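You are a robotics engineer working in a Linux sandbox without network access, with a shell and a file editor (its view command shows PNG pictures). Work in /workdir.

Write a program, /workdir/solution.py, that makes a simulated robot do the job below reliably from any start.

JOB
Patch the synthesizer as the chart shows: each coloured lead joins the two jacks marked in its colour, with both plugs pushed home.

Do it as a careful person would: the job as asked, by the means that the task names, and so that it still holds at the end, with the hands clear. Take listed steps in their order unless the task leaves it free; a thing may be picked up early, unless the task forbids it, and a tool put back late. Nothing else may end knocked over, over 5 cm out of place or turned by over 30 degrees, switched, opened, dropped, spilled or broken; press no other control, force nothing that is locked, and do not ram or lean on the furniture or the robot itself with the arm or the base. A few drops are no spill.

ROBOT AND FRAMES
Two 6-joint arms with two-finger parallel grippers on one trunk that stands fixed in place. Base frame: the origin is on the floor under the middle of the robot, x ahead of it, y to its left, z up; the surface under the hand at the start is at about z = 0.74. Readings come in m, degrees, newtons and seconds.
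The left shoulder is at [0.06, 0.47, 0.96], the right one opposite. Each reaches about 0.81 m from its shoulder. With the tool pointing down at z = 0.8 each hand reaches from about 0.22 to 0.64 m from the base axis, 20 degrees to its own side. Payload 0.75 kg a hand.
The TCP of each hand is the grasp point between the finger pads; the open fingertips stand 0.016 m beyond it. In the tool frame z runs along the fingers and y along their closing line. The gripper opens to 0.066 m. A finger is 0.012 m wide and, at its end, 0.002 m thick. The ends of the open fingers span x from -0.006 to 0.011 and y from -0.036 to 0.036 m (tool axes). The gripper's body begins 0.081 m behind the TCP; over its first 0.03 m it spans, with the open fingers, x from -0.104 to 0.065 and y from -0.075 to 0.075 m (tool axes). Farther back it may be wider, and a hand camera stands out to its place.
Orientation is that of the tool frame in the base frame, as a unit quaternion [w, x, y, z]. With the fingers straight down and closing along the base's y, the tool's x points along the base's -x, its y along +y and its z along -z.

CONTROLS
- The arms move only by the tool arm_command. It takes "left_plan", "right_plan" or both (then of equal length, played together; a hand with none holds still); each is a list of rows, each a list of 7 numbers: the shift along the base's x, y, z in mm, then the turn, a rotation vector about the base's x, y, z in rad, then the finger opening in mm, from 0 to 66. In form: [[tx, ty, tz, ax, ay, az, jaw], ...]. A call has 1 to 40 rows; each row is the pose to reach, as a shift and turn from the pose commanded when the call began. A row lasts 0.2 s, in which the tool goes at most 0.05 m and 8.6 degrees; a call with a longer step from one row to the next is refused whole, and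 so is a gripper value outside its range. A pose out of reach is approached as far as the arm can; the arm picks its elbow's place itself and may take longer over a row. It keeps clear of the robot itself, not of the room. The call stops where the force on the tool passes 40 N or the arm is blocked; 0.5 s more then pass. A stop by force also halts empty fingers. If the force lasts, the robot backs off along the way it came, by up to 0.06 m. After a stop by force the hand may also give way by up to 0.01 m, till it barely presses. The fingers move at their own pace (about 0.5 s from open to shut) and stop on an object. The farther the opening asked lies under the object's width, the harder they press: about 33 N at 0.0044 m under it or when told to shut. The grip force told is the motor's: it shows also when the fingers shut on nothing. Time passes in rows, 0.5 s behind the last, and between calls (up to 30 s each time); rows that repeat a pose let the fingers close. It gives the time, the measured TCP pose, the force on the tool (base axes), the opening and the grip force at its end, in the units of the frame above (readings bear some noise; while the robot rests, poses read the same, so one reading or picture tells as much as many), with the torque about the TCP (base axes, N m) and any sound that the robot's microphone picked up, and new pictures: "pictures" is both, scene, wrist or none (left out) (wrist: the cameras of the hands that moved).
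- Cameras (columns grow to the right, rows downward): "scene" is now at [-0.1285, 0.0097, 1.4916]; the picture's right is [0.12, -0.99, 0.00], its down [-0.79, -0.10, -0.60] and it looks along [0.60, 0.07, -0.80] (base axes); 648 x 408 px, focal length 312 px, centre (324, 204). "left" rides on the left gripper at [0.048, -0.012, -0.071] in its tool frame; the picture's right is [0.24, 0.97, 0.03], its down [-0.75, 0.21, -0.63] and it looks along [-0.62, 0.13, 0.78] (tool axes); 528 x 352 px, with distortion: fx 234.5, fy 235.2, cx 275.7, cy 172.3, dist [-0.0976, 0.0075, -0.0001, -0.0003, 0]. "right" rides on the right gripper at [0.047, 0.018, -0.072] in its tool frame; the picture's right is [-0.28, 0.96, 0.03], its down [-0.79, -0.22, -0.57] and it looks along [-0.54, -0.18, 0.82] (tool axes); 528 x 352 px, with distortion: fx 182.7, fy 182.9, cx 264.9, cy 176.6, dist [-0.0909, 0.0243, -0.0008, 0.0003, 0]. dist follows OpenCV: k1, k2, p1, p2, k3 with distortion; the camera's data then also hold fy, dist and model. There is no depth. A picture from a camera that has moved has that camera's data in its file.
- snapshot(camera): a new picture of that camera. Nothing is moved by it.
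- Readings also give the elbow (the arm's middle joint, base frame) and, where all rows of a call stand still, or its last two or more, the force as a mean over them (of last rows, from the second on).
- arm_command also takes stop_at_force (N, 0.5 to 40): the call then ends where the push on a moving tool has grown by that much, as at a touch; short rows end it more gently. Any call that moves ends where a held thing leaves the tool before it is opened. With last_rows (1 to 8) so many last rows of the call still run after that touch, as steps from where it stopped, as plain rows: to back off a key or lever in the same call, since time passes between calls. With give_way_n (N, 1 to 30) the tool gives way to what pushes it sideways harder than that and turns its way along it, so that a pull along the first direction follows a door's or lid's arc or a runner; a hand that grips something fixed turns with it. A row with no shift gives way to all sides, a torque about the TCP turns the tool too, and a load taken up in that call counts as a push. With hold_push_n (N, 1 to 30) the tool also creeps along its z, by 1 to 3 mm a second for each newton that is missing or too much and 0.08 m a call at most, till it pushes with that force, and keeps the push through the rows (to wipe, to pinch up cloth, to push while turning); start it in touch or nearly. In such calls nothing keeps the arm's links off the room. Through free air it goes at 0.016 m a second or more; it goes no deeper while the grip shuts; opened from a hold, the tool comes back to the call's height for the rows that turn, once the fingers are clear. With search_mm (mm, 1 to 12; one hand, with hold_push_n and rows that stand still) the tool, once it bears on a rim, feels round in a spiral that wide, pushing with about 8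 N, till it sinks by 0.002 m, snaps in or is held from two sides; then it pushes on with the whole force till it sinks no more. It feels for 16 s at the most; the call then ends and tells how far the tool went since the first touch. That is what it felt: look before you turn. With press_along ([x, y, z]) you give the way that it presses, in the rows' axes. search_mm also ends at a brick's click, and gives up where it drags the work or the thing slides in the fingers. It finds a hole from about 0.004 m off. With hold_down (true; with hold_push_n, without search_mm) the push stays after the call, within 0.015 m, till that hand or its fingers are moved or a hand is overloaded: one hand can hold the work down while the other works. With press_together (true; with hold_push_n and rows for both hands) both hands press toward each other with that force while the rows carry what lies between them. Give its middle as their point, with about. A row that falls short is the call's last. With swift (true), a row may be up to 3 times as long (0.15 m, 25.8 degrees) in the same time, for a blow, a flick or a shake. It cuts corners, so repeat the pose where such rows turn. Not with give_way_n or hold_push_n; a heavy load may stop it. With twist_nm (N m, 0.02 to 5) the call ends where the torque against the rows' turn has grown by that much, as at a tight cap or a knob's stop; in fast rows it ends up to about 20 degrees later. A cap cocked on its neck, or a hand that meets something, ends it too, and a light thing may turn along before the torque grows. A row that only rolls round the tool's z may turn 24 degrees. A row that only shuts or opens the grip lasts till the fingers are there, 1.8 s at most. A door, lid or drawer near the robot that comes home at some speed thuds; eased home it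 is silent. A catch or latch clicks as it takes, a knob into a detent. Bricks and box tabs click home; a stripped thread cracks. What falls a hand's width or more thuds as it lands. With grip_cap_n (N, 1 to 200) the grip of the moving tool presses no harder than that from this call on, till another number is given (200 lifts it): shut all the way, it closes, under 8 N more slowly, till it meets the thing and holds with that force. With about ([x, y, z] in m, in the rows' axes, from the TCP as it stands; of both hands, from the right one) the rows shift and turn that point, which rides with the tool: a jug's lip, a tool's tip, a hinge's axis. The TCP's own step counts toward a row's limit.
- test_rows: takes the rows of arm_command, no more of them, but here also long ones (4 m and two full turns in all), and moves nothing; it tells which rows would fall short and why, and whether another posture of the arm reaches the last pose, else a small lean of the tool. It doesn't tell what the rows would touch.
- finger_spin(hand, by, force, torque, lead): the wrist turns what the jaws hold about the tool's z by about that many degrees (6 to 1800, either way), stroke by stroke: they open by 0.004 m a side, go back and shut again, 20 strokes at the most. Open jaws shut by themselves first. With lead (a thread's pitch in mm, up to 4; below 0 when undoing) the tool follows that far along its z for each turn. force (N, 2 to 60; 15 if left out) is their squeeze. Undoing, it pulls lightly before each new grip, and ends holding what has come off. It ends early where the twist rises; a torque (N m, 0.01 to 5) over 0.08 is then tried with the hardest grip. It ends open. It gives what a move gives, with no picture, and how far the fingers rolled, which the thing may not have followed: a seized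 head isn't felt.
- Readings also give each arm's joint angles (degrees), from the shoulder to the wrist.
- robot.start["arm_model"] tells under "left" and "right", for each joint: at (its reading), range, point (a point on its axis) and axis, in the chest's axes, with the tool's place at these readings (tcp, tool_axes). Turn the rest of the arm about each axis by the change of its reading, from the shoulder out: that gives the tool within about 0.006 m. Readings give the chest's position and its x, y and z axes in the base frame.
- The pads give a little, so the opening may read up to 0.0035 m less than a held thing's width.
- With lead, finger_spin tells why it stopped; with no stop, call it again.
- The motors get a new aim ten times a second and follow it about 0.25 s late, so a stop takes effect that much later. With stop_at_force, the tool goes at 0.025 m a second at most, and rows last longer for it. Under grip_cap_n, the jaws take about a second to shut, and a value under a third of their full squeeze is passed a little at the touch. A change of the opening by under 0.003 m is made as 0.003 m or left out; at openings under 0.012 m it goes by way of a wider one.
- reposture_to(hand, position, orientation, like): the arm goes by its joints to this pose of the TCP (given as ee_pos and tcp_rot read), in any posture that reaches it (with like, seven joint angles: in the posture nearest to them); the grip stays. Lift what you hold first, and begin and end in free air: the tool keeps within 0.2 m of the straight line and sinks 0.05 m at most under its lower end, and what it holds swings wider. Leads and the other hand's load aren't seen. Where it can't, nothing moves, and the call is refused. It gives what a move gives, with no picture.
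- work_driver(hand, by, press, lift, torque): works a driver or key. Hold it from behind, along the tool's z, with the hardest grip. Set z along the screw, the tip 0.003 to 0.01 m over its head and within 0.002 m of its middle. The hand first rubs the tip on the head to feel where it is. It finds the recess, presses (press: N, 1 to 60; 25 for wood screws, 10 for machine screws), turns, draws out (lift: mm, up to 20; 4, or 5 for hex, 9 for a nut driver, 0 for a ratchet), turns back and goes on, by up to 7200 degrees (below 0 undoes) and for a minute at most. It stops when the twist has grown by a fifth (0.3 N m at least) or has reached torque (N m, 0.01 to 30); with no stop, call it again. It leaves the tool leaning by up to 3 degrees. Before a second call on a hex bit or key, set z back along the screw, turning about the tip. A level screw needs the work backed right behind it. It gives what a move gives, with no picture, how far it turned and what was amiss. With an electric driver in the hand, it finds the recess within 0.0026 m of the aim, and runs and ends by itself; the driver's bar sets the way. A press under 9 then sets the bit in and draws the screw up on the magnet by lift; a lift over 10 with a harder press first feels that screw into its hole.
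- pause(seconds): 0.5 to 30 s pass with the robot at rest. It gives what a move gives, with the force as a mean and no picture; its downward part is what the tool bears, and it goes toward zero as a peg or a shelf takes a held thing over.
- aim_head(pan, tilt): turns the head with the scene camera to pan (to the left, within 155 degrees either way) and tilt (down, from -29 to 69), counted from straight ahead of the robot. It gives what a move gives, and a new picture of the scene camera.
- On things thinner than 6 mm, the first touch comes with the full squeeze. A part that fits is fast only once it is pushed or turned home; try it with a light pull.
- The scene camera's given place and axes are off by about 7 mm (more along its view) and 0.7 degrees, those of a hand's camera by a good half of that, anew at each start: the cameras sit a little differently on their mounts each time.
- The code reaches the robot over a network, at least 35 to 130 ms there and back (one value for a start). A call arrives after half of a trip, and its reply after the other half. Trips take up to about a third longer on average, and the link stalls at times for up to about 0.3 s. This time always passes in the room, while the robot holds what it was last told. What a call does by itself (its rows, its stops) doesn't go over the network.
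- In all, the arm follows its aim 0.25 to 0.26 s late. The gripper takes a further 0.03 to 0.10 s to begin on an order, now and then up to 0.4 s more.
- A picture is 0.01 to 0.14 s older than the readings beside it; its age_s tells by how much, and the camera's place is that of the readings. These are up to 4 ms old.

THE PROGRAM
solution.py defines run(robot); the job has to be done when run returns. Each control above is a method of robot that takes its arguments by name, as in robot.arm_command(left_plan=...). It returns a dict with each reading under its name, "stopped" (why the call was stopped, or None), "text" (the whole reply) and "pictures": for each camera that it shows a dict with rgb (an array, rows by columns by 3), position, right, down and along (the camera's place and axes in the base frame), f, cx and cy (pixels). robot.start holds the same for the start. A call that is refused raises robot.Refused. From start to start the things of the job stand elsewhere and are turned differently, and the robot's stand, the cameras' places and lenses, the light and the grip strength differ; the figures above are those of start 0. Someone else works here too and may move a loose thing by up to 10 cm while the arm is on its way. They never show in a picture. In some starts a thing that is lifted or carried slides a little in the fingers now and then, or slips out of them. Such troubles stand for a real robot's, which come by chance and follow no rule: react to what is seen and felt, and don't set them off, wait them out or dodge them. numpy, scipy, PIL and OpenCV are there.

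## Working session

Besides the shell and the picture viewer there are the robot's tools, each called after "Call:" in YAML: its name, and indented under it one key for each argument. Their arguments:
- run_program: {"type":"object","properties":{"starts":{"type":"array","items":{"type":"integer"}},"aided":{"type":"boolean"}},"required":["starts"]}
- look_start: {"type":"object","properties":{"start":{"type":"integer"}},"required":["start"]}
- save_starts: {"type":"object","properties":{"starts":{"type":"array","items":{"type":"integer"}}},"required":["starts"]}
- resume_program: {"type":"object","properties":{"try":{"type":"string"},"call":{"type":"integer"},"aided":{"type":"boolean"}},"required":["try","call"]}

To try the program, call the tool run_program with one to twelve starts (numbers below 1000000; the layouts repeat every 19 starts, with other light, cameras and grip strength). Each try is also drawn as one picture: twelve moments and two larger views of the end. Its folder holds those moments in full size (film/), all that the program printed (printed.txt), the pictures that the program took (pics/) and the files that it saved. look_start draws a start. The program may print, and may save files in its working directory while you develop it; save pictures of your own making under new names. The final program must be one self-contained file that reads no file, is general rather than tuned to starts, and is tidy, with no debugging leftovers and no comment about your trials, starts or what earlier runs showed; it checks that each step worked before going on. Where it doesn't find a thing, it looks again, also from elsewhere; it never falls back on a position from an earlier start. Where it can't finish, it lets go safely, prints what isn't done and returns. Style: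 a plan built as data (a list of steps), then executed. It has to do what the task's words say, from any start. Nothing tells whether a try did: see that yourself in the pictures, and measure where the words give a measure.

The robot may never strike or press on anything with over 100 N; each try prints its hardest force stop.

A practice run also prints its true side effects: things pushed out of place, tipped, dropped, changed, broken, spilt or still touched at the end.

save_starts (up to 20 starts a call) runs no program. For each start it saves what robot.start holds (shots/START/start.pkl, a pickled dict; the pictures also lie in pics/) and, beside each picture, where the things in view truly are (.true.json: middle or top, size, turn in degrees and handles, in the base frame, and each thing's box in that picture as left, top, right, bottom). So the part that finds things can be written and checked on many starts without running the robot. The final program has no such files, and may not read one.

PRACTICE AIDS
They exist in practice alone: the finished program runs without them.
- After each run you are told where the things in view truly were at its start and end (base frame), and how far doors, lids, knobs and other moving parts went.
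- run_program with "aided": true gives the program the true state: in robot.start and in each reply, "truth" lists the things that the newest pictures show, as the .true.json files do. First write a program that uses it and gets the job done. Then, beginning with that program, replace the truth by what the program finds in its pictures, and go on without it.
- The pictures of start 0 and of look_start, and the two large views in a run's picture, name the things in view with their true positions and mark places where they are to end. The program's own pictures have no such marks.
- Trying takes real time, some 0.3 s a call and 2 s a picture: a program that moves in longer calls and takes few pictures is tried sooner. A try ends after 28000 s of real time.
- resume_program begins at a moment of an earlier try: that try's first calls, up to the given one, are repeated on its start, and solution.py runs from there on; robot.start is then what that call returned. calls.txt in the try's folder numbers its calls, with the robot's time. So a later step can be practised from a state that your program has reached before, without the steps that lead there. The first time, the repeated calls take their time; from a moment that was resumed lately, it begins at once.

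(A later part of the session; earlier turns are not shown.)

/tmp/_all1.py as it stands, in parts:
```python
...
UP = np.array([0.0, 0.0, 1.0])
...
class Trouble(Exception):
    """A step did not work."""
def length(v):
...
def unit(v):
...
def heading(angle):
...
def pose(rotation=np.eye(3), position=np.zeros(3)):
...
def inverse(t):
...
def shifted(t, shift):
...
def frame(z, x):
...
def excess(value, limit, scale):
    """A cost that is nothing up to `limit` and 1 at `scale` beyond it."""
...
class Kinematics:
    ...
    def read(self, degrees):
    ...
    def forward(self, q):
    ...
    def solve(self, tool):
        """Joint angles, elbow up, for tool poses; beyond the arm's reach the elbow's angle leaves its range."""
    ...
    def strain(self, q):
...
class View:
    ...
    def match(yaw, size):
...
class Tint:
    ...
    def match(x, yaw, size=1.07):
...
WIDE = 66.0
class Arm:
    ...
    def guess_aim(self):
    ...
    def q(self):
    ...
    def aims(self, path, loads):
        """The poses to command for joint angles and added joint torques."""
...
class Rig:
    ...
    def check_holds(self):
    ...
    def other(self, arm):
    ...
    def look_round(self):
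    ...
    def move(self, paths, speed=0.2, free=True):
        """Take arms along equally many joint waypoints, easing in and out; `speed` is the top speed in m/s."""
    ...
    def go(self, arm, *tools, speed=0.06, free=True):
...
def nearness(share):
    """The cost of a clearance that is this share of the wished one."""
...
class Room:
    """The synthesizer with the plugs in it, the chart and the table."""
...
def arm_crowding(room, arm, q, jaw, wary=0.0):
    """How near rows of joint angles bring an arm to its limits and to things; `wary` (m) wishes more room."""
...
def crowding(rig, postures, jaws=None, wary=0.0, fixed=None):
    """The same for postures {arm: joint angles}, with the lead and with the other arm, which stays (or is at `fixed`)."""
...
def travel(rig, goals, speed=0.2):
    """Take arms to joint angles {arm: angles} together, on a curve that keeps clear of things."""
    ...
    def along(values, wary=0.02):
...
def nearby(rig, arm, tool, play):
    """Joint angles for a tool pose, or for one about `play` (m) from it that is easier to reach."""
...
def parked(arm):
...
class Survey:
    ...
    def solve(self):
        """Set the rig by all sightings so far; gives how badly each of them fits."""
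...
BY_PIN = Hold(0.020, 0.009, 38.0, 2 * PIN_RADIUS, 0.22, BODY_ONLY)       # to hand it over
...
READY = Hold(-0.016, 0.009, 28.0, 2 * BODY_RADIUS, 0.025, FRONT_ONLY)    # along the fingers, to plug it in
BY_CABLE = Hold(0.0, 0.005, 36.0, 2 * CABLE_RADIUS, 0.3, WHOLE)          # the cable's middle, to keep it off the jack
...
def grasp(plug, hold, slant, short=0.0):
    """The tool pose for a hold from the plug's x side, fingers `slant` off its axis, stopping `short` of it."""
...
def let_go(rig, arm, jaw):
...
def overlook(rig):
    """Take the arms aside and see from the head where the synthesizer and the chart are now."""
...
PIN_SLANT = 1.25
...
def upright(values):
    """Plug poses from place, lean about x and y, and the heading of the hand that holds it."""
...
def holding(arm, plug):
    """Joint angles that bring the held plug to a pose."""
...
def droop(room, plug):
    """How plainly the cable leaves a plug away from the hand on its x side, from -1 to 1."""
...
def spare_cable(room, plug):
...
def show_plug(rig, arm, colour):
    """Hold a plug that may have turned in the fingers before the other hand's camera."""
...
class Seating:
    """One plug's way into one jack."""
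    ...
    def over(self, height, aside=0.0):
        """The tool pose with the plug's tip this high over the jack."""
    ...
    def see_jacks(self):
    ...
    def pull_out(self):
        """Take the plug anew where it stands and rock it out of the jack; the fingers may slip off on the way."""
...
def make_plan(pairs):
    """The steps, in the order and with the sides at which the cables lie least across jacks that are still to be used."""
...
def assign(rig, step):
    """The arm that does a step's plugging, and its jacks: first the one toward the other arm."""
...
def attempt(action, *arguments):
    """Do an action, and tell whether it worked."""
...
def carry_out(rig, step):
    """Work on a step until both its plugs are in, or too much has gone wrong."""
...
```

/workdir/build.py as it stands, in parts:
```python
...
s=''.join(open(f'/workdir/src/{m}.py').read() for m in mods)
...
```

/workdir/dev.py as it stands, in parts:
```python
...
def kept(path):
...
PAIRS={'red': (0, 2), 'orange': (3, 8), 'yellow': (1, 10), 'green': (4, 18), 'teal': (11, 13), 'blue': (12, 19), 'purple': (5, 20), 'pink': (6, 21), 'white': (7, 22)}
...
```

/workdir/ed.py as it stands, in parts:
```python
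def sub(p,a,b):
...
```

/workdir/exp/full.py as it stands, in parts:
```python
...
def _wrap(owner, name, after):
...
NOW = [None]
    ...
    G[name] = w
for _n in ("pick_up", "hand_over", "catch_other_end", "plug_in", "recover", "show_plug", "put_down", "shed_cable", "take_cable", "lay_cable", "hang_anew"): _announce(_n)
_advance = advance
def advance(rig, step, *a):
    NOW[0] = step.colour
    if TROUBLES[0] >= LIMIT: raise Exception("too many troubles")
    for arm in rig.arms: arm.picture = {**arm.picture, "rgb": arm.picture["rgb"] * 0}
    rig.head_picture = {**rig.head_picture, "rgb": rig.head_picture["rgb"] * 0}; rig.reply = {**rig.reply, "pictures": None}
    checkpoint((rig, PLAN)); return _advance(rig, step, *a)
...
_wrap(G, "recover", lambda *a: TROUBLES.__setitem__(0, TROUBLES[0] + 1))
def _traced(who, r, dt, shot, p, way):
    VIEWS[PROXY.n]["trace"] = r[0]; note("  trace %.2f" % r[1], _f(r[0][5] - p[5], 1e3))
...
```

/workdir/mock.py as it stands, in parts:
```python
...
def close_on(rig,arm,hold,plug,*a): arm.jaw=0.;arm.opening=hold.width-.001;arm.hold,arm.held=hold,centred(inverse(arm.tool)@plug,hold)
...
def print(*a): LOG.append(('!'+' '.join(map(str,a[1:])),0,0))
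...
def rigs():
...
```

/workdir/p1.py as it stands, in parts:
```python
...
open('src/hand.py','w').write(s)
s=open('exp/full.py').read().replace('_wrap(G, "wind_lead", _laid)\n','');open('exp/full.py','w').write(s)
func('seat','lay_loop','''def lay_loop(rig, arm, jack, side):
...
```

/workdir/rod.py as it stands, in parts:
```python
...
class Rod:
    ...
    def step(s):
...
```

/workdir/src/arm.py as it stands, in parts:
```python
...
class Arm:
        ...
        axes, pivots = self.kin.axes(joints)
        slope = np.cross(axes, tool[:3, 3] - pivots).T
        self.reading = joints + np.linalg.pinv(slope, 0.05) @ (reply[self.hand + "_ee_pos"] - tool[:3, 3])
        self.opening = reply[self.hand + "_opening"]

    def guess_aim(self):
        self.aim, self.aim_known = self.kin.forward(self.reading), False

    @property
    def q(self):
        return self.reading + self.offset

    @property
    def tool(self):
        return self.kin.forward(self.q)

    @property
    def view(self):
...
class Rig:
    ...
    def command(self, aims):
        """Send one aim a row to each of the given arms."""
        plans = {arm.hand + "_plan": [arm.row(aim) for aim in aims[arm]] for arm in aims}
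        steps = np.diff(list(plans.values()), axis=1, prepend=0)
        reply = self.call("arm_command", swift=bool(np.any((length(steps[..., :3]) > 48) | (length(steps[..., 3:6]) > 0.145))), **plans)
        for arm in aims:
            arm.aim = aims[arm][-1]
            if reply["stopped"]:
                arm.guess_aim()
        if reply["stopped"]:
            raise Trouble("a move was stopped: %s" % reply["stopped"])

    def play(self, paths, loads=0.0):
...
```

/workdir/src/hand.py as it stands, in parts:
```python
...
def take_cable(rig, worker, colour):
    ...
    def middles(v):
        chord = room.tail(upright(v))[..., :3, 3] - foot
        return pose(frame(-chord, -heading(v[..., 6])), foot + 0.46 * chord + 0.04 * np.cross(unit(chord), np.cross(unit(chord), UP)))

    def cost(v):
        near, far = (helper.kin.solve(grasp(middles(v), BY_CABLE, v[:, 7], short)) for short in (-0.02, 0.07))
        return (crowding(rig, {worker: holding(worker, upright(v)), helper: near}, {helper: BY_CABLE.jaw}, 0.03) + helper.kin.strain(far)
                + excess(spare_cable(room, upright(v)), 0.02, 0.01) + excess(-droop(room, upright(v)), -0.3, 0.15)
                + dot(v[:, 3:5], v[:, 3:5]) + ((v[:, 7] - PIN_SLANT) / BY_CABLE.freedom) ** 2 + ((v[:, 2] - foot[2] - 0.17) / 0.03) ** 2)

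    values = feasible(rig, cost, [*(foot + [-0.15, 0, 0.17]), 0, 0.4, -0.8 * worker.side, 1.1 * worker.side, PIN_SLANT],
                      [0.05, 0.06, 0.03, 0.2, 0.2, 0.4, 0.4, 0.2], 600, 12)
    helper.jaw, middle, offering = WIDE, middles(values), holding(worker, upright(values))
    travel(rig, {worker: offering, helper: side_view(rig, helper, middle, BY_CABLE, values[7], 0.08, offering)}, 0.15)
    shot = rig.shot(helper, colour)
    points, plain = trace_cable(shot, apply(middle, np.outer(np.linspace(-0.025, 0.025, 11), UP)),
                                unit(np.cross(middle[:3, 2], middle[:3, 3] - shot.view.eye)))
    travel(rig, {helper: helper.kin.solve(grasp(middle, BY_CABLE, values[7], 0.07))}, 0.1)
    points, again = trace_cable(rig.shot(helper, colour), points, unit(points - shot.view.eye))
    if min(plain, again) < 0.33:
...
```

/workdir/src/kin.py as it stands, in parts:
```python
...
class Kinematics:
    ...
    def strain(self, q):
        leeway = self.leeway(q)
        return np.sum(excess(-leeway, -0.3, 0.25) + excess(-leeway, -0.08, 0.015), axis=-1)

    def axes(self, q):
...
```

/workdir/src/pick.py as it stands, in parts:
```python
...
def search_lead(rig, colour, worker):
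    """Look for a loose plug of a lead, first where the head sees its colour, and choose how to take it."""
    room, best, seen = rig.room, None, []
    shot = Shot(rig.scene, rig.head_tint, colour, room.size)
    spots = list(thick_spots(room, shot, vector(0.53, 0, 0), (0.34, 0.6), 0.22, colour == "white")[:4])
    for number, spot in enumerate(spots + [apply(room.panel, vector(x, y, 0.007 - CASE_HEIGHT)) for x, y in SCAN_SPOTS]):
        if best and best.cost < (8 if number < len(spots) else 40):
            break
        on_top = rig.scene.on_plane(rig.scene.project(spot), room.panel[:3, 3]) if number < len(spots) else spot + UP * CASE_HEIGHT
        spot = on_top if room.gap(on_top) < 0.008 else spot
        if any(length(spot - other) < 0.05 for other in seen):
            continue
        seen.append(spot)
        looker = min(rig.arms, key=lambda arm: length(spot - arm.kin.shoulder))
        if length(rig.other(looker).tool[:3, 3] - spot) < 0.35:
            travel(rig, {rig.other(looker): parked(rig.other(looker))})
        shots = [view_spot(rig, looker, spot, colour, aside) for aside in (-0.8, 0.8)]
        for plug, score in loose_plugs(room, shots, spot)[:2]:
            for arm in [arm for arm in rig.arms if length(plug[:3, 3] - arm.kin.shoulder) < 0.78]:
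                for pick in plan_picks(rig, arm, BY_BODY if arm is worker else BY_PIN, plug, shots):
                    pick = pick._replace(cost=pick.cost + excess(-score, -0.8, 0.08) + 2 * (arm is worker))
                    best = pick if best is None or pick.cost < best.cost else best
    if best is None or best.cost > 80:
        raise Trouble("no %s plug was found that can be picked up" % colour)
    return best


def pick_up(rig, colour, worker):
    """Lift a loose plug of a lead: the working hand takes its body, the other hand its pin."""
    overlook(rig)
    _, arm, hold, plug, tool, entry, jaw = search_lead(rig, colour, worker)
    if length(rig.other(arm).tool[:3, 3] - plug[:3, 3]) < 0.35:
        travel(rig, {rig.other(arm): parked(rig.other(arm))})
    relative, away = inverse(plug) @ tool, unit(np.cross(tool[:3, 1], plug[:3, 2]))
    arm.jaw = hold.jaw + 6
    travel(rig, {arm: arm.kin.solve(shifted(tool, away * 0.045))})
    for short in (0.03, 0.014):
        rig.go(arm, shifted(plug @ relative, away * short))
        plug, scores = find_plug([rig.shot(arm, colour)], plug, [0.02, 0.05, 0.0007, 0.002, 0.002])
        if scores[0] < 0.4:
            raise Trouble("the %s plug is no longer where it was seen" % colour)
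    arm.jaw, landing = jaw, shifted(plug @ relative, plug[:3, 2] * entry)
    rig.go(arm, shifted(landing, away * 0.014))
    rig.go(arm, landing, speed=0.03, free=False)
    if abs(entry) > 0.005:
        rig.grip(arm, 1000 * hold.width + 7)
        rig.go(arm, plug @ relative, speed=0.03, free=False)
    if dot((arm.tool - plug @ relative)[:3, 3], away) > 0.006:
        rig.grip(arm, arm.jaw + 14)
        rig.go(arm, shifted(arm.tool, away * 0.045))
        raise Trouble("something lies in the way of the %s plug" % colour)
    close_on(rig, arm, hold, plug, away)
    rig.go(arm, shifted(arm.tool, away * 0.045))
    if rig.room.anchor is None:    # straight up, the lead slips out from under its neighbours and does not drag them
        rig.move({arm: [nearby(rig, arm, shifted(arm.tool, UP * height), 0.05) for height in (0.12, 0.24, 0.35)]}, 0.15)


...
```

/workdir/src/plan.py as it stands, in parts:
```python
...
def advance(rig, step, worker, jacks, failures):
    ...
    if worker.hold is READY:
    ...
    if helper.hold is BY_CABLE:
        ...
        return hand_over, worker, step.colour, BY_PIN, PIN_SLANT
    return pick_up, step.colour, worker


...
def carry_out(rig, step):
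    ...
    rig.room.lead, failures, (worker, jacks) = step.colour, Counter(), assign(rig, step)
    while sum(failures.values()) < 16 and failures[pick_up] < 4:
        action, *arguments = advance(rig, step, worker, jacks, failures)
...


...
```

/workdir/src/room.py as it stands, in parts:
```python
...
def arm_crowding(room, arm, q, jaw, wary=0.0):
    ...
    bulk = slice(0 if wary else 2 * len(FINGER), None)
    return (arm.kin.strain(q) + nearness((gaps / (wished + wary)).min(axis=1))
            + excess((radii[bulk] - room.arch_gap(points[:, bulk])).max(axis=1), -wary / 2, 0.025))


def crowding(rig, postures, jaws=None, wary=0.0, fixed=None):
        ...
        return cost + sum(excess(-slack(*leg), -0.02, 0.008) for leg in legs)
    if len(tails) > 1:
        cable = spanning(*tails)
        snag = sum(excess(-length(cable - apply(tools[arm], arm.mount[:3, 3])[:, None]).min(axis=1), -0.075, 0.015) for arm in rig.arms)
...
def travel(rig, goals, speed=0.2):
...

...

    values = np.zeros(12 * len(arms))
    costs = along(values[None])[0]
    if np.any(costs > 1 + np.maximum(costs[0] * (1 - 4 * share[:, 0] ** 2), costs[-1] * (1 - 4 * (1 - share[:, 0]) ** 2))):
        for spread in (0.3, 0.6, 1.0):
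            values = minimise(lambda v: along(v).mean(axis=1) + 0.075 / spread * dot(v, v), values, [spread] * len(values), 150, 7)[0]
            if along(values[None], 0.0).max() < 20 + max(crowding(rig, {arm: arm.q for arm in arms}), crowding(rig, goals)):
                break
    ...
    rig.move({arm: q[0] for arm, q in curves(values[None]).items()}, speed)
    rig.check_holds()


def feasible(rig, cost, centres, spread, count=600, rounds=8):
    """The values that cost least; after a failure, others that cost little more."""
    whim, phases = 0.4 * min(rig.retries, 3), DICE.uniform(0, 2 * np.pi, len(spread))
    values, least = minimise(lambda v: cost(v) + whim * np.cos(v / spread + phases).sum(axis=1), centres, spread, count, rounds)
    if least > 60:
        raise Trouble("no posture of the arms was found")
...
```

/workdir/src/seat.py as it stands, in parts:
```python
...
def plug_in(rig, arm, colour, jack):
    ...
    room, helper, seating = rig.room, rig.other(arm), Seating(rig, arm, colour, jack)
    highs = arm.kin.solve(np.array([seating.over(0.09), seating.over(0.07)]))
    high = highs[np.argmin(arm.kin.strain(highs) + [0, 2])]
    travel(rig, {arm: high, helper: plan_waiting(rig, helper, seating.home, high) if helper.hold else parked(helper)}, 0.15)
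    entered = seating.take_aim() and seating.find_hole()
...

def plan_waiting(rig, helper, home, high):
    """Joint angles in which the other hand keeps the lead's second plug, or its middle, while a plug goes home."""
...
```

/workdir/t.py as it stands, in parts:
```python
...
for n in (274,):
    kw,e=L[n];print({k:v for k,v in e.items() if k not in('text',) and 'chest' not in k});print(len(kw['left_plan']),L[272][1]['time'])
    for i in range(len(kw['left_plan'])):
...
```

```bash
cd /workdir && sed -i "s/,L\[272\]\[1\]\['time'\]//" t.py && python t.py | tail -n +2;  grep -l "out of reach" runs/03[0-7]*/out.txt
```

```text
25
274 2 78 6 [ 0.165  -0.1018  0.935 ] [ 82.   6. 130. -95.  43. 141.] [ 0.2444 -0.0802  0.939 ]
274 4 72 6 [ 0.212  -0.117   0.9286] [  77.    9.  130. -101.   49.  142.] [ 0.2921 -0.103   0.9438]
274 6 103 6 [ 0.2607 -0.1291  0.9447] [  71.    9.  129. -106.   57.  142.] [ 0.3382 -0.1233  0.9741]
274 8 154 6 [ 0.302  -0.1463  0.9779] [  67.    8.  128. -112.   65.  142.] [ 0.3733 -0.1491  1.0216]
274 10 170 16 [ 0.2057 -0.1934  1.0429] [  62.    7.  127. -117.   73.  142.] [ 0.3979 -0.1754  1.0662]
274 12 166 16 [ 0.2254 -0.1983  1.037 ] [  59.    9.  126. -124.   82.  143.] [ 0.4107 -0.1937  1.0968]
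274 14 140 16 [ 0.2346 -0.2037  1.0099] [  57.   13.  127. -133.   92.  144.] [ 0.4053 -0.1943  1.1045]
274 16 87 16 [ 0.2249 -0.2042  0.958 ] [  58.   21.  129. -142.  100.  146.] [ 0.383  -0.1627  1.0667]
274 18 41 16 [ 0.2105 -0.2116  0.9137] [  60.   28.  131. -148.  104.  148.] [ 0.3611 -0.1397  1.0182]
274 20 3 16 [ 0.1932 -0.2237  0.8758] [  62.   35.  134. -153.  107.  150.] [ 0.3367 -0.1244  0.9681]
274 22 -30 16 [ 0.1744 -0.2404  0.843 ] [  63.   42.  136. -157.  110.  152.] [ 0.3095 -0.1166  0.9176]
274 24 -48 16 [ 0.1622 -0.2533  0.8245] [  65.   46.  137. -159.  111.  153.] [ 0.2906 -0.1156  0.8862]
   real [-63.  35.  47. -15.  85. -21.]
   real [  63.   41.  135. -156.  109.  151.]
runs/037_start20/out.txt
runs/037_start28/out.txt
```

```bash
cd /workdir && python - <<'E'
import glob,re,numpy as np,collections
D=collections.defaultdict(list)
for f in glob.glob('runs/03[4-7]*/out.txt'):
    for l in open(f):
        m=re.match(r'\[(\d+) t=\d+\]   mv (\w+) (.*)',l)
        if m:
            for e in re.findall(r' e (\S+) (\S+) (\S+) F (\S+) (\S+) (\S+)',m[3]): D[m[2]].append((np.linalg.norm(np.array(e[:3],float)),f[5:-8],m[1],e))
for k,v in D.items():
    v.sort(reverse=True);a=np.array([x[0] for x in v]);print(k,len(v),np.percentile(a,[50,90,99]).round(1),[(round(x[0]),x[1][1:].replace('start',''),x[2]) for x in v if x[0]>9 and x[1]!='037_start20'][:14])
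E
cat mock.py; cat ed.py
```

```text
survey_room 468 [1.3 2.4 3.5] []
travel 5311 [1.7 3.6 9.2] [(62, '36_28', '1756'), (43, '36_30', '2207'), (40, '37_33', '231'), (34, '36_32', '1055'), (29, '36_35', '205'), (29, '36_35', '200'), (29, '36_35', '210'), (27, '36_36', '849'), (24, '36_36', '632'), (23, '36_20', '1377'), (23, '36_20', '1265'), (22, '36_20', '1207'), (22, '36_56', '1485'), (20, '36_34', '631')]
pick_up 948 [1.4 3.1 7.1] [(24, '36_35', '258'), (19, '36_32', '1011'), (16, '36_30', '84'), (15, '37_33', '95'), (13, '37_33', '122'), (11, '36_34', '1910'), (10, '36_36', '1759')]
hand_over 1103 [1.5 2.8 6.8] [(42, '36_34', '1475'), (12, '36_34', '639'), (12, '36_34', '1480'), (10, '36_56', '275'), (10, '36_34', '640'), (9, '36_30', '310')]
take 488 [1.5 2.6 5.3] []
take_aim 889 [1.4 3.  6.3] [(38, '37_33', '232'), (10, '36_36', '662')]
plug_in 284 [1.6 3.6 5.5] [(37, '37_33', '235')]
withdraw 982 [ 1.5  3.9 12.9] [(28, '36_32', '1019'), (25, '36_34', '1394'), (23, '36_34', '1395'), (18, '36_30', '2043'), (18, '36_30', '2044'), (16, '36_30', '2040'), (15, '36_30', '2041'), (15, '36_26', '285'), (14, '36_26', '286'), (13, '36_32', '881'), (13, '36_32', '1231'), (12, '36_30', '662'), (11, '36_26', '793'), (11, '36_26', '792')]
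brush 1864 [1.4 3.6 8. ] [(21, '36_36', '722'), (20, '36_36', '719'), (19, '36_36', '716'), (15, '36_36', '668'), (15, '36_36', '705'), (14, '36_36', '674'), (13, '36_36', '699'), (13, '36_36', '702'), (12, '36_36', '671'), (12, '36_36', '717'), (12, '36_36', '706'), (12, '36_26', '771'), (12, '36_26', '774'), (10, '36_36', '708')]
pull_out 44 [1.7 3.8 6.7] []
close_on 24 [ 1.9 38.9 52.5] [(14, '36_30', '315')]
shed_cable 2 [10.7 13.2 13.7] [(14, '36_30', '2039')]
take_cable 13 [ 1.3 50.5 50.7] []
main 3 [2.8 3.  3. ] []
import os; os.environ['OPENBLAS_NUM_THREADS']='1'
from dev import *; loadall(); import time
G=globals();LOG=[];POSES={}
def _caller(d=2):
    f=sys._getframe(d)
    while f.f_code.co_name in("feasible","<lambda>","<genexpr>","go","<listcomp>"): f=f.f_back
    return f.f_code.co_name
_min=minimise
def minimise(*a,**k):
    r=_min(*a,**k);LOG.append((_caller(),r[1],r[0]));return r
def _move(rig,paths,*a,**k):
    for arm,p in paths.items(): arm.reading=np.array(p[-1])-arm.offset;arm.opening=arm.opening if arm.hold else arm.jaw/1000
Rig.move=_move;Rig.call=lambda *a,**k:{};Rig.check_holds=lambda s:0;Rig.fix_aim=lambda s,a:0
def _grip(rig,arm,jaw): arm.jaw=float(jaw);arm.opening=jaw/1000
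Rig.grip=_grip
class S: pass
def _shot(rig,arm,*a,**k): s=S();s.view=arm.view;return s
Rig.shot=_shot
def close_on(rig,arm,hold,plug,*a): arm.jaw=0.;arm.opening=hold.width-.001;arm.hold,arm.held=hold,centred(inverse(arm.tool)@plug,hold)
def see_plug(rig,arm,colour,shots,g,spread,*a): return varied_pose(np.reshape(g,(-1,4,4))[0],DICE.normal(size=5)*np.array(spread)*.4)
def see_slant(*a): pass
def watch_swing(rig,arm,c,p): return p,0
def trace_cable(s,p,way): return p+way*DICE.uniform(-.03,.03)+np.linspace(-1,1,11)[:,None]*way*DICE.normal()*.005,.8
def withdraw(rig,arm,n):
    for _ in range(n): rig.move({arm:[nearby(rig,arm,shifted(arm.tool,0.028*unit(UP-arm.tool[:3,2]*LEVEL*0.8)),0.003)]})
def pick_up(rig,colour,worker):
    rig.move({a:[parked(a)] for a in rig.arms});h=rig.other(worker)
    t=pose(leaning(-.3*h.side,.4),[.42,.36*h.side,1.13]);rig.move({h:[h.kin.solve(t)]})
    close_on(rig,h,BY_PIN,t@inverse(grasp(pose(),BY_PIN,1.4)))
Seating.take_aim=lambda s:(s.rig.go(s.arm,s.over(.04),s.over(-s.pin)),POSES.__setitem__((s.colour,s.rig.room.anchor is not None),([a.tool for a in s.rig.arms],s.home)),True)[-1];Seating.find_hole=lambda s:True;Seating.push_home=lambda s,e:True
def print(*a): LOG.append(('!'+' '.join(map(str,a[1:])),0,0))
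import builtins
def rigs():
    out={}
    for d in sorted(glob.glob('/workdir/runs/0[23]*_start*')):
        if os.path.exists(d+'/state_74.bin'): out[int(d.split('start')[1])%19]=d+'/state_74.bin'
    return out
def Step(*a): return a
_Step=namedtuple("Step","colour jacks side");Step=_Step
if __name__=='__main__':
    R=rigs();builtins.print(sorted(R));plan=make_plan(PAIRS);ab=dict(plan_meeting='M',plan_take='t',plan_waiting='W',take_cable='C',lay_cable='L',travel='v',hang_anew='HANG')
    for n in map(int,sys.argv[2:]):
        rig=kept(R[n])[0];rig.retries=0;rig.room.__dict__={**Room(None,None).__dict__,**rig.room.__dict__};t0=time.time()
        builtins.print('layout',n,rig.room.panel[:3,3].round(2),round(float(np.degrees(bearing(rig.room.panel[:3,0])))))
        for st in plan:
            LOG.clear();w=assign(rig,st)[0];carry_out(rig,st)
            tools,home=POSES.get((st.colour,True),([pose()]*2,pose()));d=tools[w.side>0][:3,3]-home[:3,3]
            builtins.print('  ',st.colour[:3],w.hand[0],'d%.0f h%.0f'%(length(d[:2])*100,d[2]*100),' '.join(k if k[0]=='!' else '%s%.0f'%(ab[k],c) for k,c,v in LOG if k[0]=='!' or k in ab and c>float(sys.argv[1])))
        builtins.print('   cpu',round(time.time()-t0))
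def sub(p,a,b):
    p='/workdir/'+(p if '/' in p else 'src/'+p)+'.py';s=open(p).read();assert s.count(a)==1,(p,a,s.count(a));open(p,'w').write(s.replace(a,b))
def func(p,name,new):
    "replace a top-level def/class or a method by new text"
    import re
    p='/workdir/'+(p if '/' in p else 'src/'+p)+'.py';s=open(p).read()
    m=list(re.finditer(r'^( *)(def|class) '+name+r'\b',s,re.M));assert len(m)==1,(name,len(m));m=m[0]
    e=re.compile(r'\n+(?=\n {0,%d}\S)'%len(m.group(1))).search(s,m.end())
    end=e.start() if e else len(s.rstrip('\n'))
    open(p,'w').write(s[:m.start()]+new.strip('\n')+s[end:] if new else s[:m.start()].rstrip('\n')+s[end:])
```

```bash
cd /workdir && awk '/^\[/{n=substr($1,2)+0} n>=74&&n<=156' runs/037_start33/out.txt | cut -c1-170 | grep -v "opt \|CHECK\|mv travel"; python vw.py 3 1 37_33:pick_up
```

```text
[74 t=96] PICK_UP white right
[76 t=99]   rings track_panel 24
[80 t=107]   fit fit 0.55 0.54 d 0.2 2.0 -0.9 tilt 0.8 2.4
[80 t=107]   fit fit 0.65 0.64 d 1.1 0.6 0.3 tilt -1.1 1.6
[80 t=107]   fit fit 0.54 0.23 d -3.6 -1.2 -0.2 tilt -0.4 -5.7
[80 t=107]   fit fit 0.46 0.35 d -2.9 -3.2 0.1 tilt -8.5 -9.0
[80 t=107]   loose [('543 330 754', np.float64(0.47))]
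[84 t=119]   loose []
[88 t=124]   fit fit 0.27 0.08 d 0.2 2.4 -2.4 tilt -0.2 13.7
[88 t=124]   fit fit 0.45 0.01 d 0.0 -3.8 2.8 tilt 0.3 -4.1
[88 t=124]   fit fit 0.24 0.11 d -0.3 -3.1 2.5 tilt -0.1 -5.7
[88 t=124]   fit fit 0.31 0.17 d -0.4 0.5 -1.8 tilt -0.1 1.6
[88 t=124]   fit fit 0.31 0.12 d -0.4 2.2 0.4 tilt -0.5 5.7
[88 t=124]   fit fit 0.22 0.07 d 0.0 3.6 -0.7 tilt 0.2 10.5
[88 t=124]   fit fit 0.23 0.06 d 0.1 -2.1 -2.8 tilt -0.4 -1.4
[88 t=124]   fit fit 0.77 0.50 d -3.8 2.2 -0.0 tilt -7.7 13.6
[88 t=124]   fit fit 0.38 0.54 d -7.0 9.1 -3.0 tilt -4.3 26.0
[88 t=124]   fit fit 0.32 0.48 d -0.4 0.9 0.1 tilt -1.5 6.9
[88 t=124]   fit fit 0.52 0.69 d 2.5 2.5 -4.3 tilt 12.1 1.5
[88 t=124]   fit fit 0.54 0.53 d 0.9 1.6 1.4 tilt 4.4 6.2
[88 t=124]   fit fit 0.60 0.48 d 0.6 -1.2 -1.4 tilt 6.3 -0.8
[88 t=124]   fit fit 0.23 0.59 d -2.6 3.0 1.6 tilt 4.1 3.0
[88 t=124]   loose []
[88 t=124]   chosen 22.9 left 543 330 754 entry 0 16.0
[90 t=131]   mv pick_up l 549 314 796 e 0.8 -0.3 1.2 F 1 -0 2 o 44.0
[91 t=131]   fit pick_up 0.50 d 0.3 -0.1 -0.9 tilt -0.5 -0.6
[92 t=133]   mv pick_up l 549 316 780 e 0.4 0.4 1.2 F 1 0 3 o 44.0
[93 t=133]   fit pick_up 0.42 d 0.3 0.2 0.3 tilt -0.0 0.2
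[94 t=135]   mv pick_up l 548 315 780 e 0.3 0.0 0.9 F -10 3 2 o 16.0
[95 t=136]   mv pick_up l 555 314 778 e 7.1 -1.1 13.0 F -0 1 12 o 16.1
[96 t=137]   grip l 30.0 30.2 F -0 0 11
[97 t=139]   mv pick_up l 555 312 820 e -0.0 0.1 -3.0 F 1 1 -4 o 30.1
Trouble: something lies in the way of the white plug
[97 t=139] RECOVER
[98 t=140]   mv withdraw l 553 313 846 e -1.0 0.4 -2.0 F 0 0 -4 o 30.1
[99 t=142]   mv withdraw l 552 313 871 e -0.5 0.0 -2.3 F 0 0 -5 o 30.1
[100 t=143]   mv withdraw r 456 -295 887 e -0.0 -0.1 -0.5 F -0 1 -4 o 65.9
[101 t=145]   mv withdraw r 460 -302 914 e -0.3 0.7 -0.2 F 1 2 -6 o 65.9
[101 t=145] PICK_UP white right
[103 t=150]   rings track_panel 24
[107 t=157]   fit fit 0.64 0.56 d 0.9 -1.8 -2.2 tilt -0.8 0.8
[107 t=157]   fit fit 0.64 0.56 d 0.8 0.3 1.3 tilt -0.7 1.3
[107 t=157]   fit fit 0.27 0.35 d -0.8 -0.4 0.3 tilt 7.2 2.5
[107 t=157]   fit fit 0.38 0.10 d -1.0 -4.2 -3.5 tilt 8.1 -14.3
[107 t=157]   loose [('545 327 756', np.float64(0.52))]
[111 t=163]   loose []
[115 t=168]   fit fit 0.24 0.05 d -0.8 -1.7 4.7 tilt 0.0 1.1
[115 t=168]   fit fit 0.39 0.15 d -0.1 0.6 -0.2 tilt 0.1 0.5
[115 t=168]   fit fit 0.27 0.19 d -0.8 2.1 7.3 tilt 0.1 0.3
[115 t=168]   fit fit 0.44 0.00 d -0.0 -2.0 -2.2 tilt 0.1 -0.4
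[115 t=168]   fit fit 0.06 0.00 d 0.3 6.5 -0.2 tilt 0.1 7.5
[115 t=168]   fit fit 0.23 0.03 d -0.7 0.8 -2.1 tilt -0.2 -7.5
[115 t=168]   fit fit 0.26 0.21 d -0.9 2.9 6.4 tilt -0.2 0.8
[115 t=168]   fit fit 0.61 0.48 d -0.1 -0.1 -1.0 tilt 5.1 1.9
[115 t=168]   fit fit 0.54 0.57 d 3.0 5.4 -1.0 tilt 4.8 14.3
[115 t=168]   fit fit 0.63 0.43 d 2.8 -3.3 -3.7 tilt 25.5 -9.1
[115 t=168]   loose []
[115 t=168]   chosen 18.0 left 545 327 756 entry 0 16.0
[117 t=175]   mv pick_up l 551 311 797 e 0.2 -1.3 0.9 F 1 -1 2 o 44.0
[118 t=175]   fit pick_up 0.61 d -0.3 0.1 -1.0 tilt -0.9 -0.5
[119 t=177]   mv pick_up l 551 313 780 e 0.5 -0.7 0.9 F -5 3 2 o 44.0
[120 t=177]   fit pick_up 0.42 d 0.1 0.1 0.3 tilt 0.5 0.1
[121 t=178]   mv pick_up l 550 313 780 e 0.1 -0.1 0.8 F 4 -2 -0 o 16.0
[122 t=180]   mv pick_up l 556 313 778 e 5.3 -0.8 12.2 F -6 3 15 o 16.0
[123 t=181]   grip l 30.0 30.0 F -3 2 13
[124 t=183]   mv pick_up l 556 310 820 e -0.8 0.4 -2.2 F -1 1 -5 o 30.0
Trouble: something lies in the way of the white plug
[124 t=183] RECOVER
[125 t=184]   mv withdraw l 554 312 849 e -0.4 1.0 0.3 F 3 -1 -3 o 30.0
[126 t=185]   mv withdraw l 551 314 875 e -1.2 0.9 -1.5 F -1 -0 -5 o 30.0
[127 t=187]   mv withdraw r 452 -274 883 e -0.4 -0.4 -1.4 F -0 0 -4 o 65.9
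[128 t=188]   mv withdraw r 455 -278 909 e -0.5 -0.2 -1.1 F 0 0 -4 o 65.9
[128 t=188] PICK_UP white right
[130 t=194]   rings track_panel 24
[134 t=203]   fit fit 0.00 0.66 d 0.1 -1.5 2.4 tilt -0.6 0.5
[134 t=203]   fit fit 0.00 0.25 d 0.1 3.3 0.7 tilt -0.0 7.3
[134 t=203]   fit fit 0.04 0.15 d 0.8 1.5 -1.3 tilt 0.7 5.0
[134 t=203]   fit fit 0.58 0.54 d 2.7 3.5 -1.6 tilt 6.9 13.9
[134 t=203]   fit fit 0.50 0.21 d 6.8 2.1 1.4 tilt 24.9 -0.1
[134 t=203]   fit fit 0.49 0.24 d -0.9 -1.7 -0.2 tilt 2.8 -1.9
[134 t=203]   loose []
[138 t=210]   fit fit 0.29 0.05 d -1.1 -5.9 1.7 tilt -0.6 -11.1
[138 t=210]   fit fit 0.13 0.02 d -0.5 1.7 6.3 tilt 0.1 6.1
[138 t=210]   fit fit 0.33 0.06 d 0.6 -6.4 3.1 tilt 0.0 -9.1
[138 t=210]   fit fit 0.24 0.07 d 0.7 -4.2 3.2 tilt -0.1 -8.4
[138 t=210]   fit fit 0.08 0.02 d 0.1 1.3 1.5 tilt -0.1 -6.5
[138 t=210]   fit fit 0.28 0.20 d -0.1 2.1 -0.1 tilt 0.0 4.3
[138 t=210]   fit fit 0.51 0.66 d 0.4 3.2 -0.2 tilt 7.4 7.5
[138 t=210]   fit fit 0.53 0.58 d -0.1 -0.1 0.8 tilt -1.8 0.3
[138 t=210]   fit fit 0.45 0.49 d -2.1 1.9 -3.1 tilt -9.8 8.3
[138 t=210]   loose []
[142 t=225]   loose []
[146 t=232]   fit fit 0.80 0.79 d 0.5 0.7 -2.2 tilt -1.0 1.4
[146 t=232]   fit fit 0.62 0.77 d 0.5 -2.3 -6.6 tilt 1.0 3.0
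[146 t=232]   fit fit 0.10 0.16 d -0.9 -0.9 0.6 tilt -0.2 7.3
[146 t=232]   fit fit 0.08 0.09 d -0.7 0.6 -1.7 tilt -0.4 14.7
[146 t=232]   fit fit 0.05 0.33 d -0.2 -0.7 -0.8 tilt -0.0 -1.6
[146 t=232]   loose [('546 325 756', np.float64(0.87)), ('484 240 755', np.float64(0.79))]
[146 t=232]   chosen 1.7 left 484 240 755 entry 0 16.0
[148 t=239]   mv pick_up l 486 225 794 e -0.5 -0.3 -1.6 F 1 0 2 o 44.0
[149 t=239]   fit pick_up 0.87 d -0.1 -0.2 -1.7 tilt -1.2 -0.3
[150 t=241]   mv pick_up l 486 227 779 e -0.5 0.8 0.1 F -6 3 2 o 44.0
[151 t=241]   fit pick_up 0.81 d 0.0 -0.1 0.4 tilt -0.7 0.2
[152 t=243]   mv pick_up l 486 226 777 e -1.0 0.7 -1.2 F -7 5 2 o 16.0
[153 t=244]   mv pick_up l 487 227 765 e -0.2 1.2 0.8 F -7 4 4 o 15.8
[154 t=245]   grip l 0 4.8 F -5 3 6
[154 t=245]   closed held -16.9 0.0 5.4 phi 72.9
[155 t=247]   mv pick_up l 487 228 809 e -1.0 1.0 -1.0 F -1 0 -5 o 4.8
[156 t=251]   mv pick_up l 489 233 1147 e 1.4 0.6 -3.9 F -6 4 -7 o 4.8
[156 t=251] HAND_OVER left white
```

View /workdir/v/a.png

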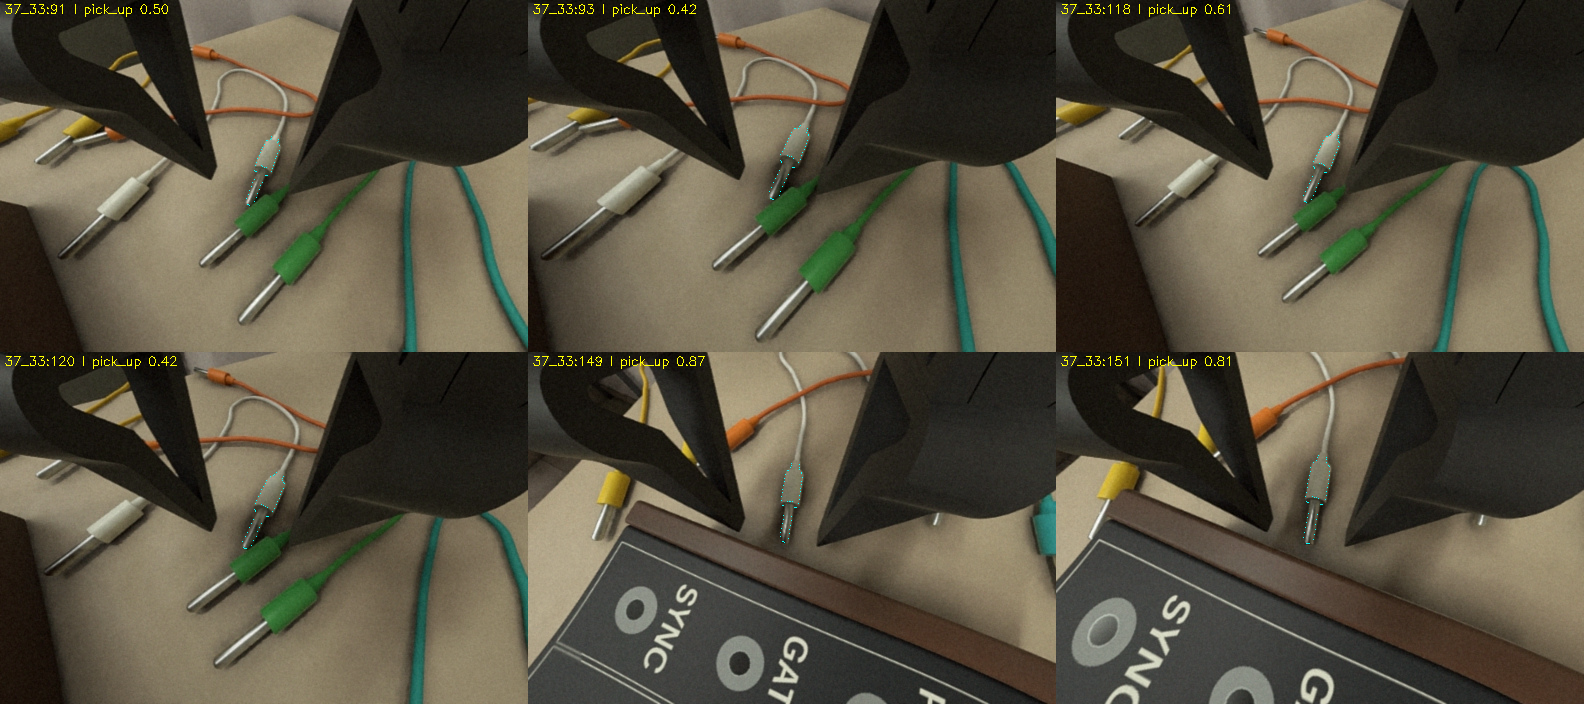

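```bash
cd /workdir && cp -r src src_037 && cat > e1.py <<'E'
from ed import *
sub('room','    if len(tails) > 1:\n','    if plugs and len(tails) > 1:\n')
sub('kin','''        leeway = self.leeway(q)
        return np.sum(excess(-leeway, -0.3, 0.25) + excess(-leeway, -0.08, 0.015), axis=-1)
''','''        """The cost of joints near their ends, and of a wrist so wound up that it would wrap a cable round the fingers."""
        leeway, winding = self.leeway(q), np.abs(q[..., 3] + q[..., 5])
        return np.sum(excess(-leeway, -0.3, 0.25) + excess(-leeway, -0.08, 0.015), axis=-1) + excess(winding, 2.8, 0.2)
''')
sub('room','''    return (arm.kin.strain(q) + nearness((gaps / (wished + wary)).min(axis=1))
''','''    return (arm.kin.strain(q) + nearness((gaps / (wished + wary)).min(axis=1)) + excess(-gaps.min(axis=1), 0.005, 0.002)
''')
sub('room','''    values = np.zeros(12 * len(arms))
    costs = along(values[None])[0]
''','''    values, bearable = np.zeros(12 * len(arms)), 20 + max(crowding(rig, {arm: arm.q for arm in arms}), min(crowding(rig, goals), 30))
    costs = along(values[None])[0]
''')
sub('room','''    if np.any(costs > 1 + np.maximum(costs[0] * (1 - 4 * share[:, 0] ** 2), costs[-1] * (1 - 4 * (1 - share[:, 0]) ** 2))):''',
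'''    if np.any(costs > 1 + np.maximum(costs[0] * (1 - 4 * share[:, 0] ** 2), min(costs[-1], 30) * (1 - 4 * (1 - share[:, 0]) ** 2))):''')
sub('room','''< 20 + max(crowding(rig, {arm: arm.q for arm in arms}), crowding(rig, goals)):''','''< bearable:''')
sub('arm','''        for arm in aims:
            arm.aim = aims[arm][-1]
            if reply["stopped"]:
                arm.guess_aim()
        if reply["stopped"]:
            raise Trouble("a move was stopped: %s" % reply["stopped"])
''','''        hitch = reply["stopped"] or ("out of reach" in reply["text"] and "out of reach")
        for arm in aims:
            arm.aim = aims[arm][-1]
            if hitch:
                arm.guess_aim()
        if hitch:
            raise Trouble("a move was stopped: %s" % hitch)
''')
sub('room','''    rig.check_holds()


def feasible''','''    rig.check_holds()
    for arm in arms:
        if length((arm.kin.forward(goals[arm]) - arm.tool)[:3, 3]) > 0.02:
            arm.aim_known = False
            raise Trouble("something holds the %s arm back" % arm.hand)


def feasible''')
sub('hand','''        return pose(frame(-chord, -heading(v[..., 6])), foot + 0.46 * chord + 0.04 * np.cross(unit(chord), np.cross(unit(chord), UP)))
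''','''        return pose(frame(-chord, -heading(v[..., 6])), foot + 0.44 * chord + UP * 0.025)
''')
sub('hand','''        return (crowding(rig, {worker: holding(worker, upright(v)), helper: near}, {helper: BY_CABLE.jaw}, 0.03) + helper.kin.strain(far)
                + excess(spare_cable(room, upright(v)), 0.02, 0.01) + excess(-droop(room, upright(v)), -0.3, 0.15)
''','''        return (crowding(rig, {worker: holding(worker, upright(v)), helper: near}, {helper: BY_CABLE.jaw}, 0.03)
                + arm_crowding(room, helper, far, WIDE, 0.02) + excess(np.abs(near[:, 3::2]), 2.0, 0.3).sum(axis=1)
                + excess(spare_cable(room, upright(v)), 0.03, 0.01) + excess(-droop(room, upright(v)), -0.3, 0.15)
''')
sub('hand','''    values = feasible(rig, cost, [*(foot + [-0.15, 0, 0.17]), 0, 0.4, -0.8 * worker.side, 1.1 * worker.side, PIN_SLANT],
''','''    values = feasible(rig, cost, [*(foot + [-0.12, 0.08 * worker.side, 0.17]), 0, 0.4, -0.8 * worker.side, 0.8 * worker.side, PIN_SLANT],
''')
sub('pick','''        if best and best.cost < (8 if number < len(spots) else 40):''','''        if best and best.cost < 8 * max(1, number - len(spots)):''')
sub('pick','''    if rig.room.anchor is None:    # straight up, the lead slips out from under its neighbours and does not drag them
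        rig.move({arm: [nearby(rig, arm, shifted(arm.tool, UP * height), 0.05) for height in (0.12, 0.24, 0.35)]}, 0.15)
''','''    if rig.room.anchor is None:
        lift_lead(rig, arm)
''')
sub('pick','''def pick_up(rig''','''def lift_lead(rig, arm):
    """Straight up, a lead slips out from under its neighbours and does not drag them."""
    rig.move({arm: [nearby(rig, arm, shifted(arm.tool, UP * height), 0.05) for height in (0.12, 0.24, 0.35)]}, 0.15)


def pick_up(rig''')
sub('seat','''def plan_waiting(''','''def unplug(rig, arm, colour):
    """Where a lead's fallen end cannot be picked up, draw its other plug out again and lift the lead by that."""
    room, jack = rig.room, rig.room.anchor
    arm.held, arm.jaw = inverse(grasp(pose(), READY, 0.4)), READY.jaw
    room.tries[jack] += bool(rig.retries)
    seating = Seating(rig, arm, colour, jack)
    travel(rig, {arm: seating.waiting(), rig.other(arm): parked(rig.other(arm))})
    for height in (0.025, 0.0):
        rig.go(arm, seating.over(height))
        seating.see_jacks()
    rig.go(arm, seating.over(-seating.pin), speed=0.03, free=False)
    close_on(rig, arm, READY, inverse(seating.fix) @ seating.home, UP)
    if not seating.pull_out():
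        raise Trouble("the %s plug does not come out" % colour)
    del room.seated[jack]
    room.loose.discard(jack)
    lift_lead(rig, arm)
    show_plug(rig, arm, colour)


def plan_waiting(''')
sub('seat','''    highs = arm.kin.solve(np.array([seating.over(0.09), seating.over(0.07)]))
    high = highs[np.argmin(arm.kin.strain(highs) + [0, 2])]
''','''    high = seating.waiting()
''')
sub('seat','''    @property
    def tip(self):''','''    def waiting(self):
        """Joint angles well above the jack."""
        highs = self.arm.kin.solve(np.array([self.over(0.09), self.over(0.07)]))
        return highs[np.argmin(self.arm.kin.strain(highs) + [0, 2])]

    @property
    def tip(self):''')
sub('plan','''    return pick_up, step.colour, worker
''','''    if len(jacks) == 1 and failures[pick_up] > 1 + failures[unplug]:
        return unplug, worker, step.colour
    return pick_up, step.colour, worker
''')
sub('plan','failures[pick_up] < 4','failures[pick_up] < 6')
sub('exp/full','"lay_cable", "hang_anew")','"lay_cable", "hang_anew", "unplug")')
E
python e1.py && sed -i 's/^def _move(rig,paths,\*a,\*\*k):/def _move(rig,paths,*a,**k):\n    for arm,p in paths.items():\n        w=np.degrees(abs((np.array(p[-1])-arm.q)[3::2].sum()))\n        if arm.hold and w>130: LOG.append(("!tw%.0f%s"%(w,sys._getframe(2).f_code.co_name[:4]),0,0))/' mock.py && (python mock.py 4 1 7 9 13 > /tmp/m1.txt 2>&1 & python mock.py 4 14 18 11 15; wait; cat /tmp/m1.txt)
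```

```text
[0, 1, 2, 3, 4, 5, 6, 7, 8, 9, 10, 11, 12, 13, 14, 15, 16, 17, 18]
layout 14 [0.48 0.02 0.81] -4
   whi r d11 h11 
   pin r d11 h11 
   pur r d11 h11 
   blu l d11 h11 
   tea l d11 h11 
   gre l d11 h11 L5
   ora l d11 h11 
   yel l d11 h11 
   red l d11 h11 M4 t4
   cpu 28
layout 18 [0.44 0.16 0.81] 10
   whi l d9 h10 
   pin l d10 h10 t5
   pur l d9 h10 
   blu l d10 h10 
   tea l d11 h11 
   gre l d10 h10 L5
   ora l d11 h10 
   yel l d10 h11 C7 L4
   red l d12 h11 t8 C10 v5 t6 W10 L10 v6
   cpu 32
layout 11 [0.37 0.04 0.8 ] 2
   whi r d11 h11 
   pin l d10 h10 
   pur l d10 h11 
   blu l d10 h11 
   tea l d11 h11 t7
   gre l d10 h11 t8 L5
   ora l d11 h11 
   yel l d11 h11 
   red l d11 h11 t6
   cpu 31
layout 15 [0.38 0.13 0.79] -13
   whi l d10 h11 
   pin l d10 h10 t6
   pur l d11 h10 
   blu l d10 h10 t7
   tea l d11 h11 t6
   gre l d11 h10 
   ora l d11 h10 
   yel l d11 h11 
   red l d11 h10 
   cpu 32
[0, 1, 2, 3, 4, 5, 6, 7, 8, 9, 10, 11, 12, 13, 14, 15, 16, 17, 18]
layout 1 [0.41 0.05 0.8 ] -7
   whi r d11 h11 t5
   pin l d11 h11 
   pur l d11 h11 v5
   blu l d11 h11 
   tea l d11 h11 
   gre l d11 h11 L5
   ora l d11 h11 t5
   yel l d11 h11 
   red l d11 h11 
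   cpu 29
layout 7 [0.43 0.1  0.79] 8
   whi r d11 h11 
   pin l d10 h10 
   pur l d10 h11 
   blu l d10 h11 
   tea l d11 h11 
   gre l d11 h11 L5
   ora l d11 h11 
   yel l d11 h11 t8
   red l d11 h11 t5
   cpu 30
layout 9 [0.47 0.1  0.79] -5
   whi r d11 h11 
   pin l d10 h10 t6
   pur l d10 h11 
   blu l d10 h11 t9
   tea l d11 h11 
   gre l d11 h10 L4
   ora l d11 h10 
   yel l d11 h11 
   red l d11 h10 t10 C7 L5
   cpu 38
layout 13 [0.45 0.09 0.8 ] 2
   whi r d11 h11 
   pin l d10 h10 
   pur l d10 h10 
   blu l d10 h10 
   tea l d11 h11 t8
   gre l d11 h10 L5
   ora l d11 h10 
   yel l d11 h11 
   red l d11 h10 
   cpu 38
```

```bash
cd /workdir && cat build.py && python - <<'E'
from ed import *
sub('exp/full','''    NOW[0] = step.colour
''','''    NOW[0] = step.colour
    if step.colour in FORCE and rig.room.anchor is not None and rig.other(a[0]).hold is BY_PIN:
        FORCE.remove(step.colour); print("NOT a trouble: forced drop"); let_go(rig, rig.other(a[0]), WIDE); a[2][pick_up] = 2; overlook(rig)
''')
sub('exp/full','def _traced(','''def _aimed2(who, r, dt, s): who == "unplug" and s.rig.look_round()
_wrap(Seating, "pull_out", _aimed2); _wrap(G, "lift_lead", lambda who, r, dt, rig, arm: who == "unplug" and rig.look_round())
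def _traced(''')
E
cat > t.py <<'E'
exec(open('mock.py').read().split("if __name__")[0])
R=rigs();plan=make_plan(PAIRS)
Seating.see_jacks=lambda s:True
Seating.pull_out=lambda s:(s.rig.go(s.arm,s.over(.02)),True)[1]
for n in (14,18,11):
    rig=kept(R[n])[0];rig.retries=0;rig.room.__dict__={**Room(None,None).__dict__,**rig.room.__dict__}
    for st in plan:
        w,j=assign(rig,st);rig.room.lead=st.colour;rig.room.seated[j[0]]=st.colour;LOG.clear()
        rig.move({a:[parked(a)] for a in rig.arms})
        attempt(unplug,rig,w,st.colour);carry_out(rig,st)
        builtins.print(n,st.colour,len(rig.room.seated),[(k,round(c)) for k,c,v in LOG if k[0]=='!' or c>7])
E
python t.py
```

```text
import sys,base64,os
# build.py exp [try call]
open('/workdir/solution.py','w').write('def run(robot): print("BUILD FAILED")')
mods=open('/workdir/src/ORDER').read().split()
s=''.join(open(f'/workdir/src/{m}.py').read() for m in mods)
s+=''.join(open(f'/workdir/exp/{e}.py').read() for e in ['harness']+sys.argv[1].split(','))
if len(sys.argv)>2:
    s+=f"\nRESUME_CALL={sys.argv[3]}\nSTATE={base64.b64encode(open(f'/workdir/runs/{sys.argv[2]}/state_{sys.argv[3]}.bin','rb').read())!r}\n"
else: s+="\nRESUME_CALL=0\nSTATE=None\n"
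s+="LEADS=%s\nLIMIT=%s\n"%(os.environ.get('LEADS',9),os.environ.get('LIMIT',12))
open('/workdir/solution.py','w').write(s)
compile(s,'solution.py','exec')
14 white 2 [('plan_seating', 99)]
14 pink 4 [('plan_seating', 12)]
14 purple 6 [('plan_take', 9)]
14 blue 8 []
14 teal 10 [('plan_seating', 121), ('!there is no clear way for the left arm', 0)]
14 green 12 [('plan_seating', 727), ('travel', 28), ('travel', 28), ('travel', 27), ('!there is no clear way for the left arm', 0)]
14 orange 14 [('plan_seating', 540)]
14 yellow 16 [('plan_seating', 209), ('plan_seating', 12)]
14 red 18 [('plan_seating', 2846), ('plan_seating', 43)]
18 white 2 []
18 pink 4 []
18 purple 6 [('plan_seating', 41)]
18 blue 8 [('plan_seating', 13), ('plan_seating', 18), ('plan_meeting', 9), ('plan_take', 16)]
18 teal 10 [('plan_seating', 104)]
18 green 12 [('plan_seating', 533), ('plan_seating', 133)]
18 orange 14 [('plan_seating', 2601), ('plan_seating', 4168), ('plan_take', 14)]
18 yellow 16 [('plan_seating', 4210), ('plan_seating', 2566), ('plan_take', 97), ('!no posture of the arms was found', 0)]
18 red 18 [('plan_seating', 5464), ('plan_seating', 3202), ('plan_meeting', 13), ('plan_take', 17), ('take_cable', 14), ('travel', 7), ('plan_take', 7), ('plan_waiting', 10), ('lay_cable', 9)]
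11 white 2 []
11 pink 4 []
11 purple 6 []
11 blue 8 []
11 teal 10 [('plan_take', 8)]
11 green 12 []
11 orange 14 [('plan_seating', 58), ('plan_take', 16)]
11 yellow 16 [('plan_seating', 18)]
11 red 18 [('plan_seating', 378), ('plan_seating', 7)]
```

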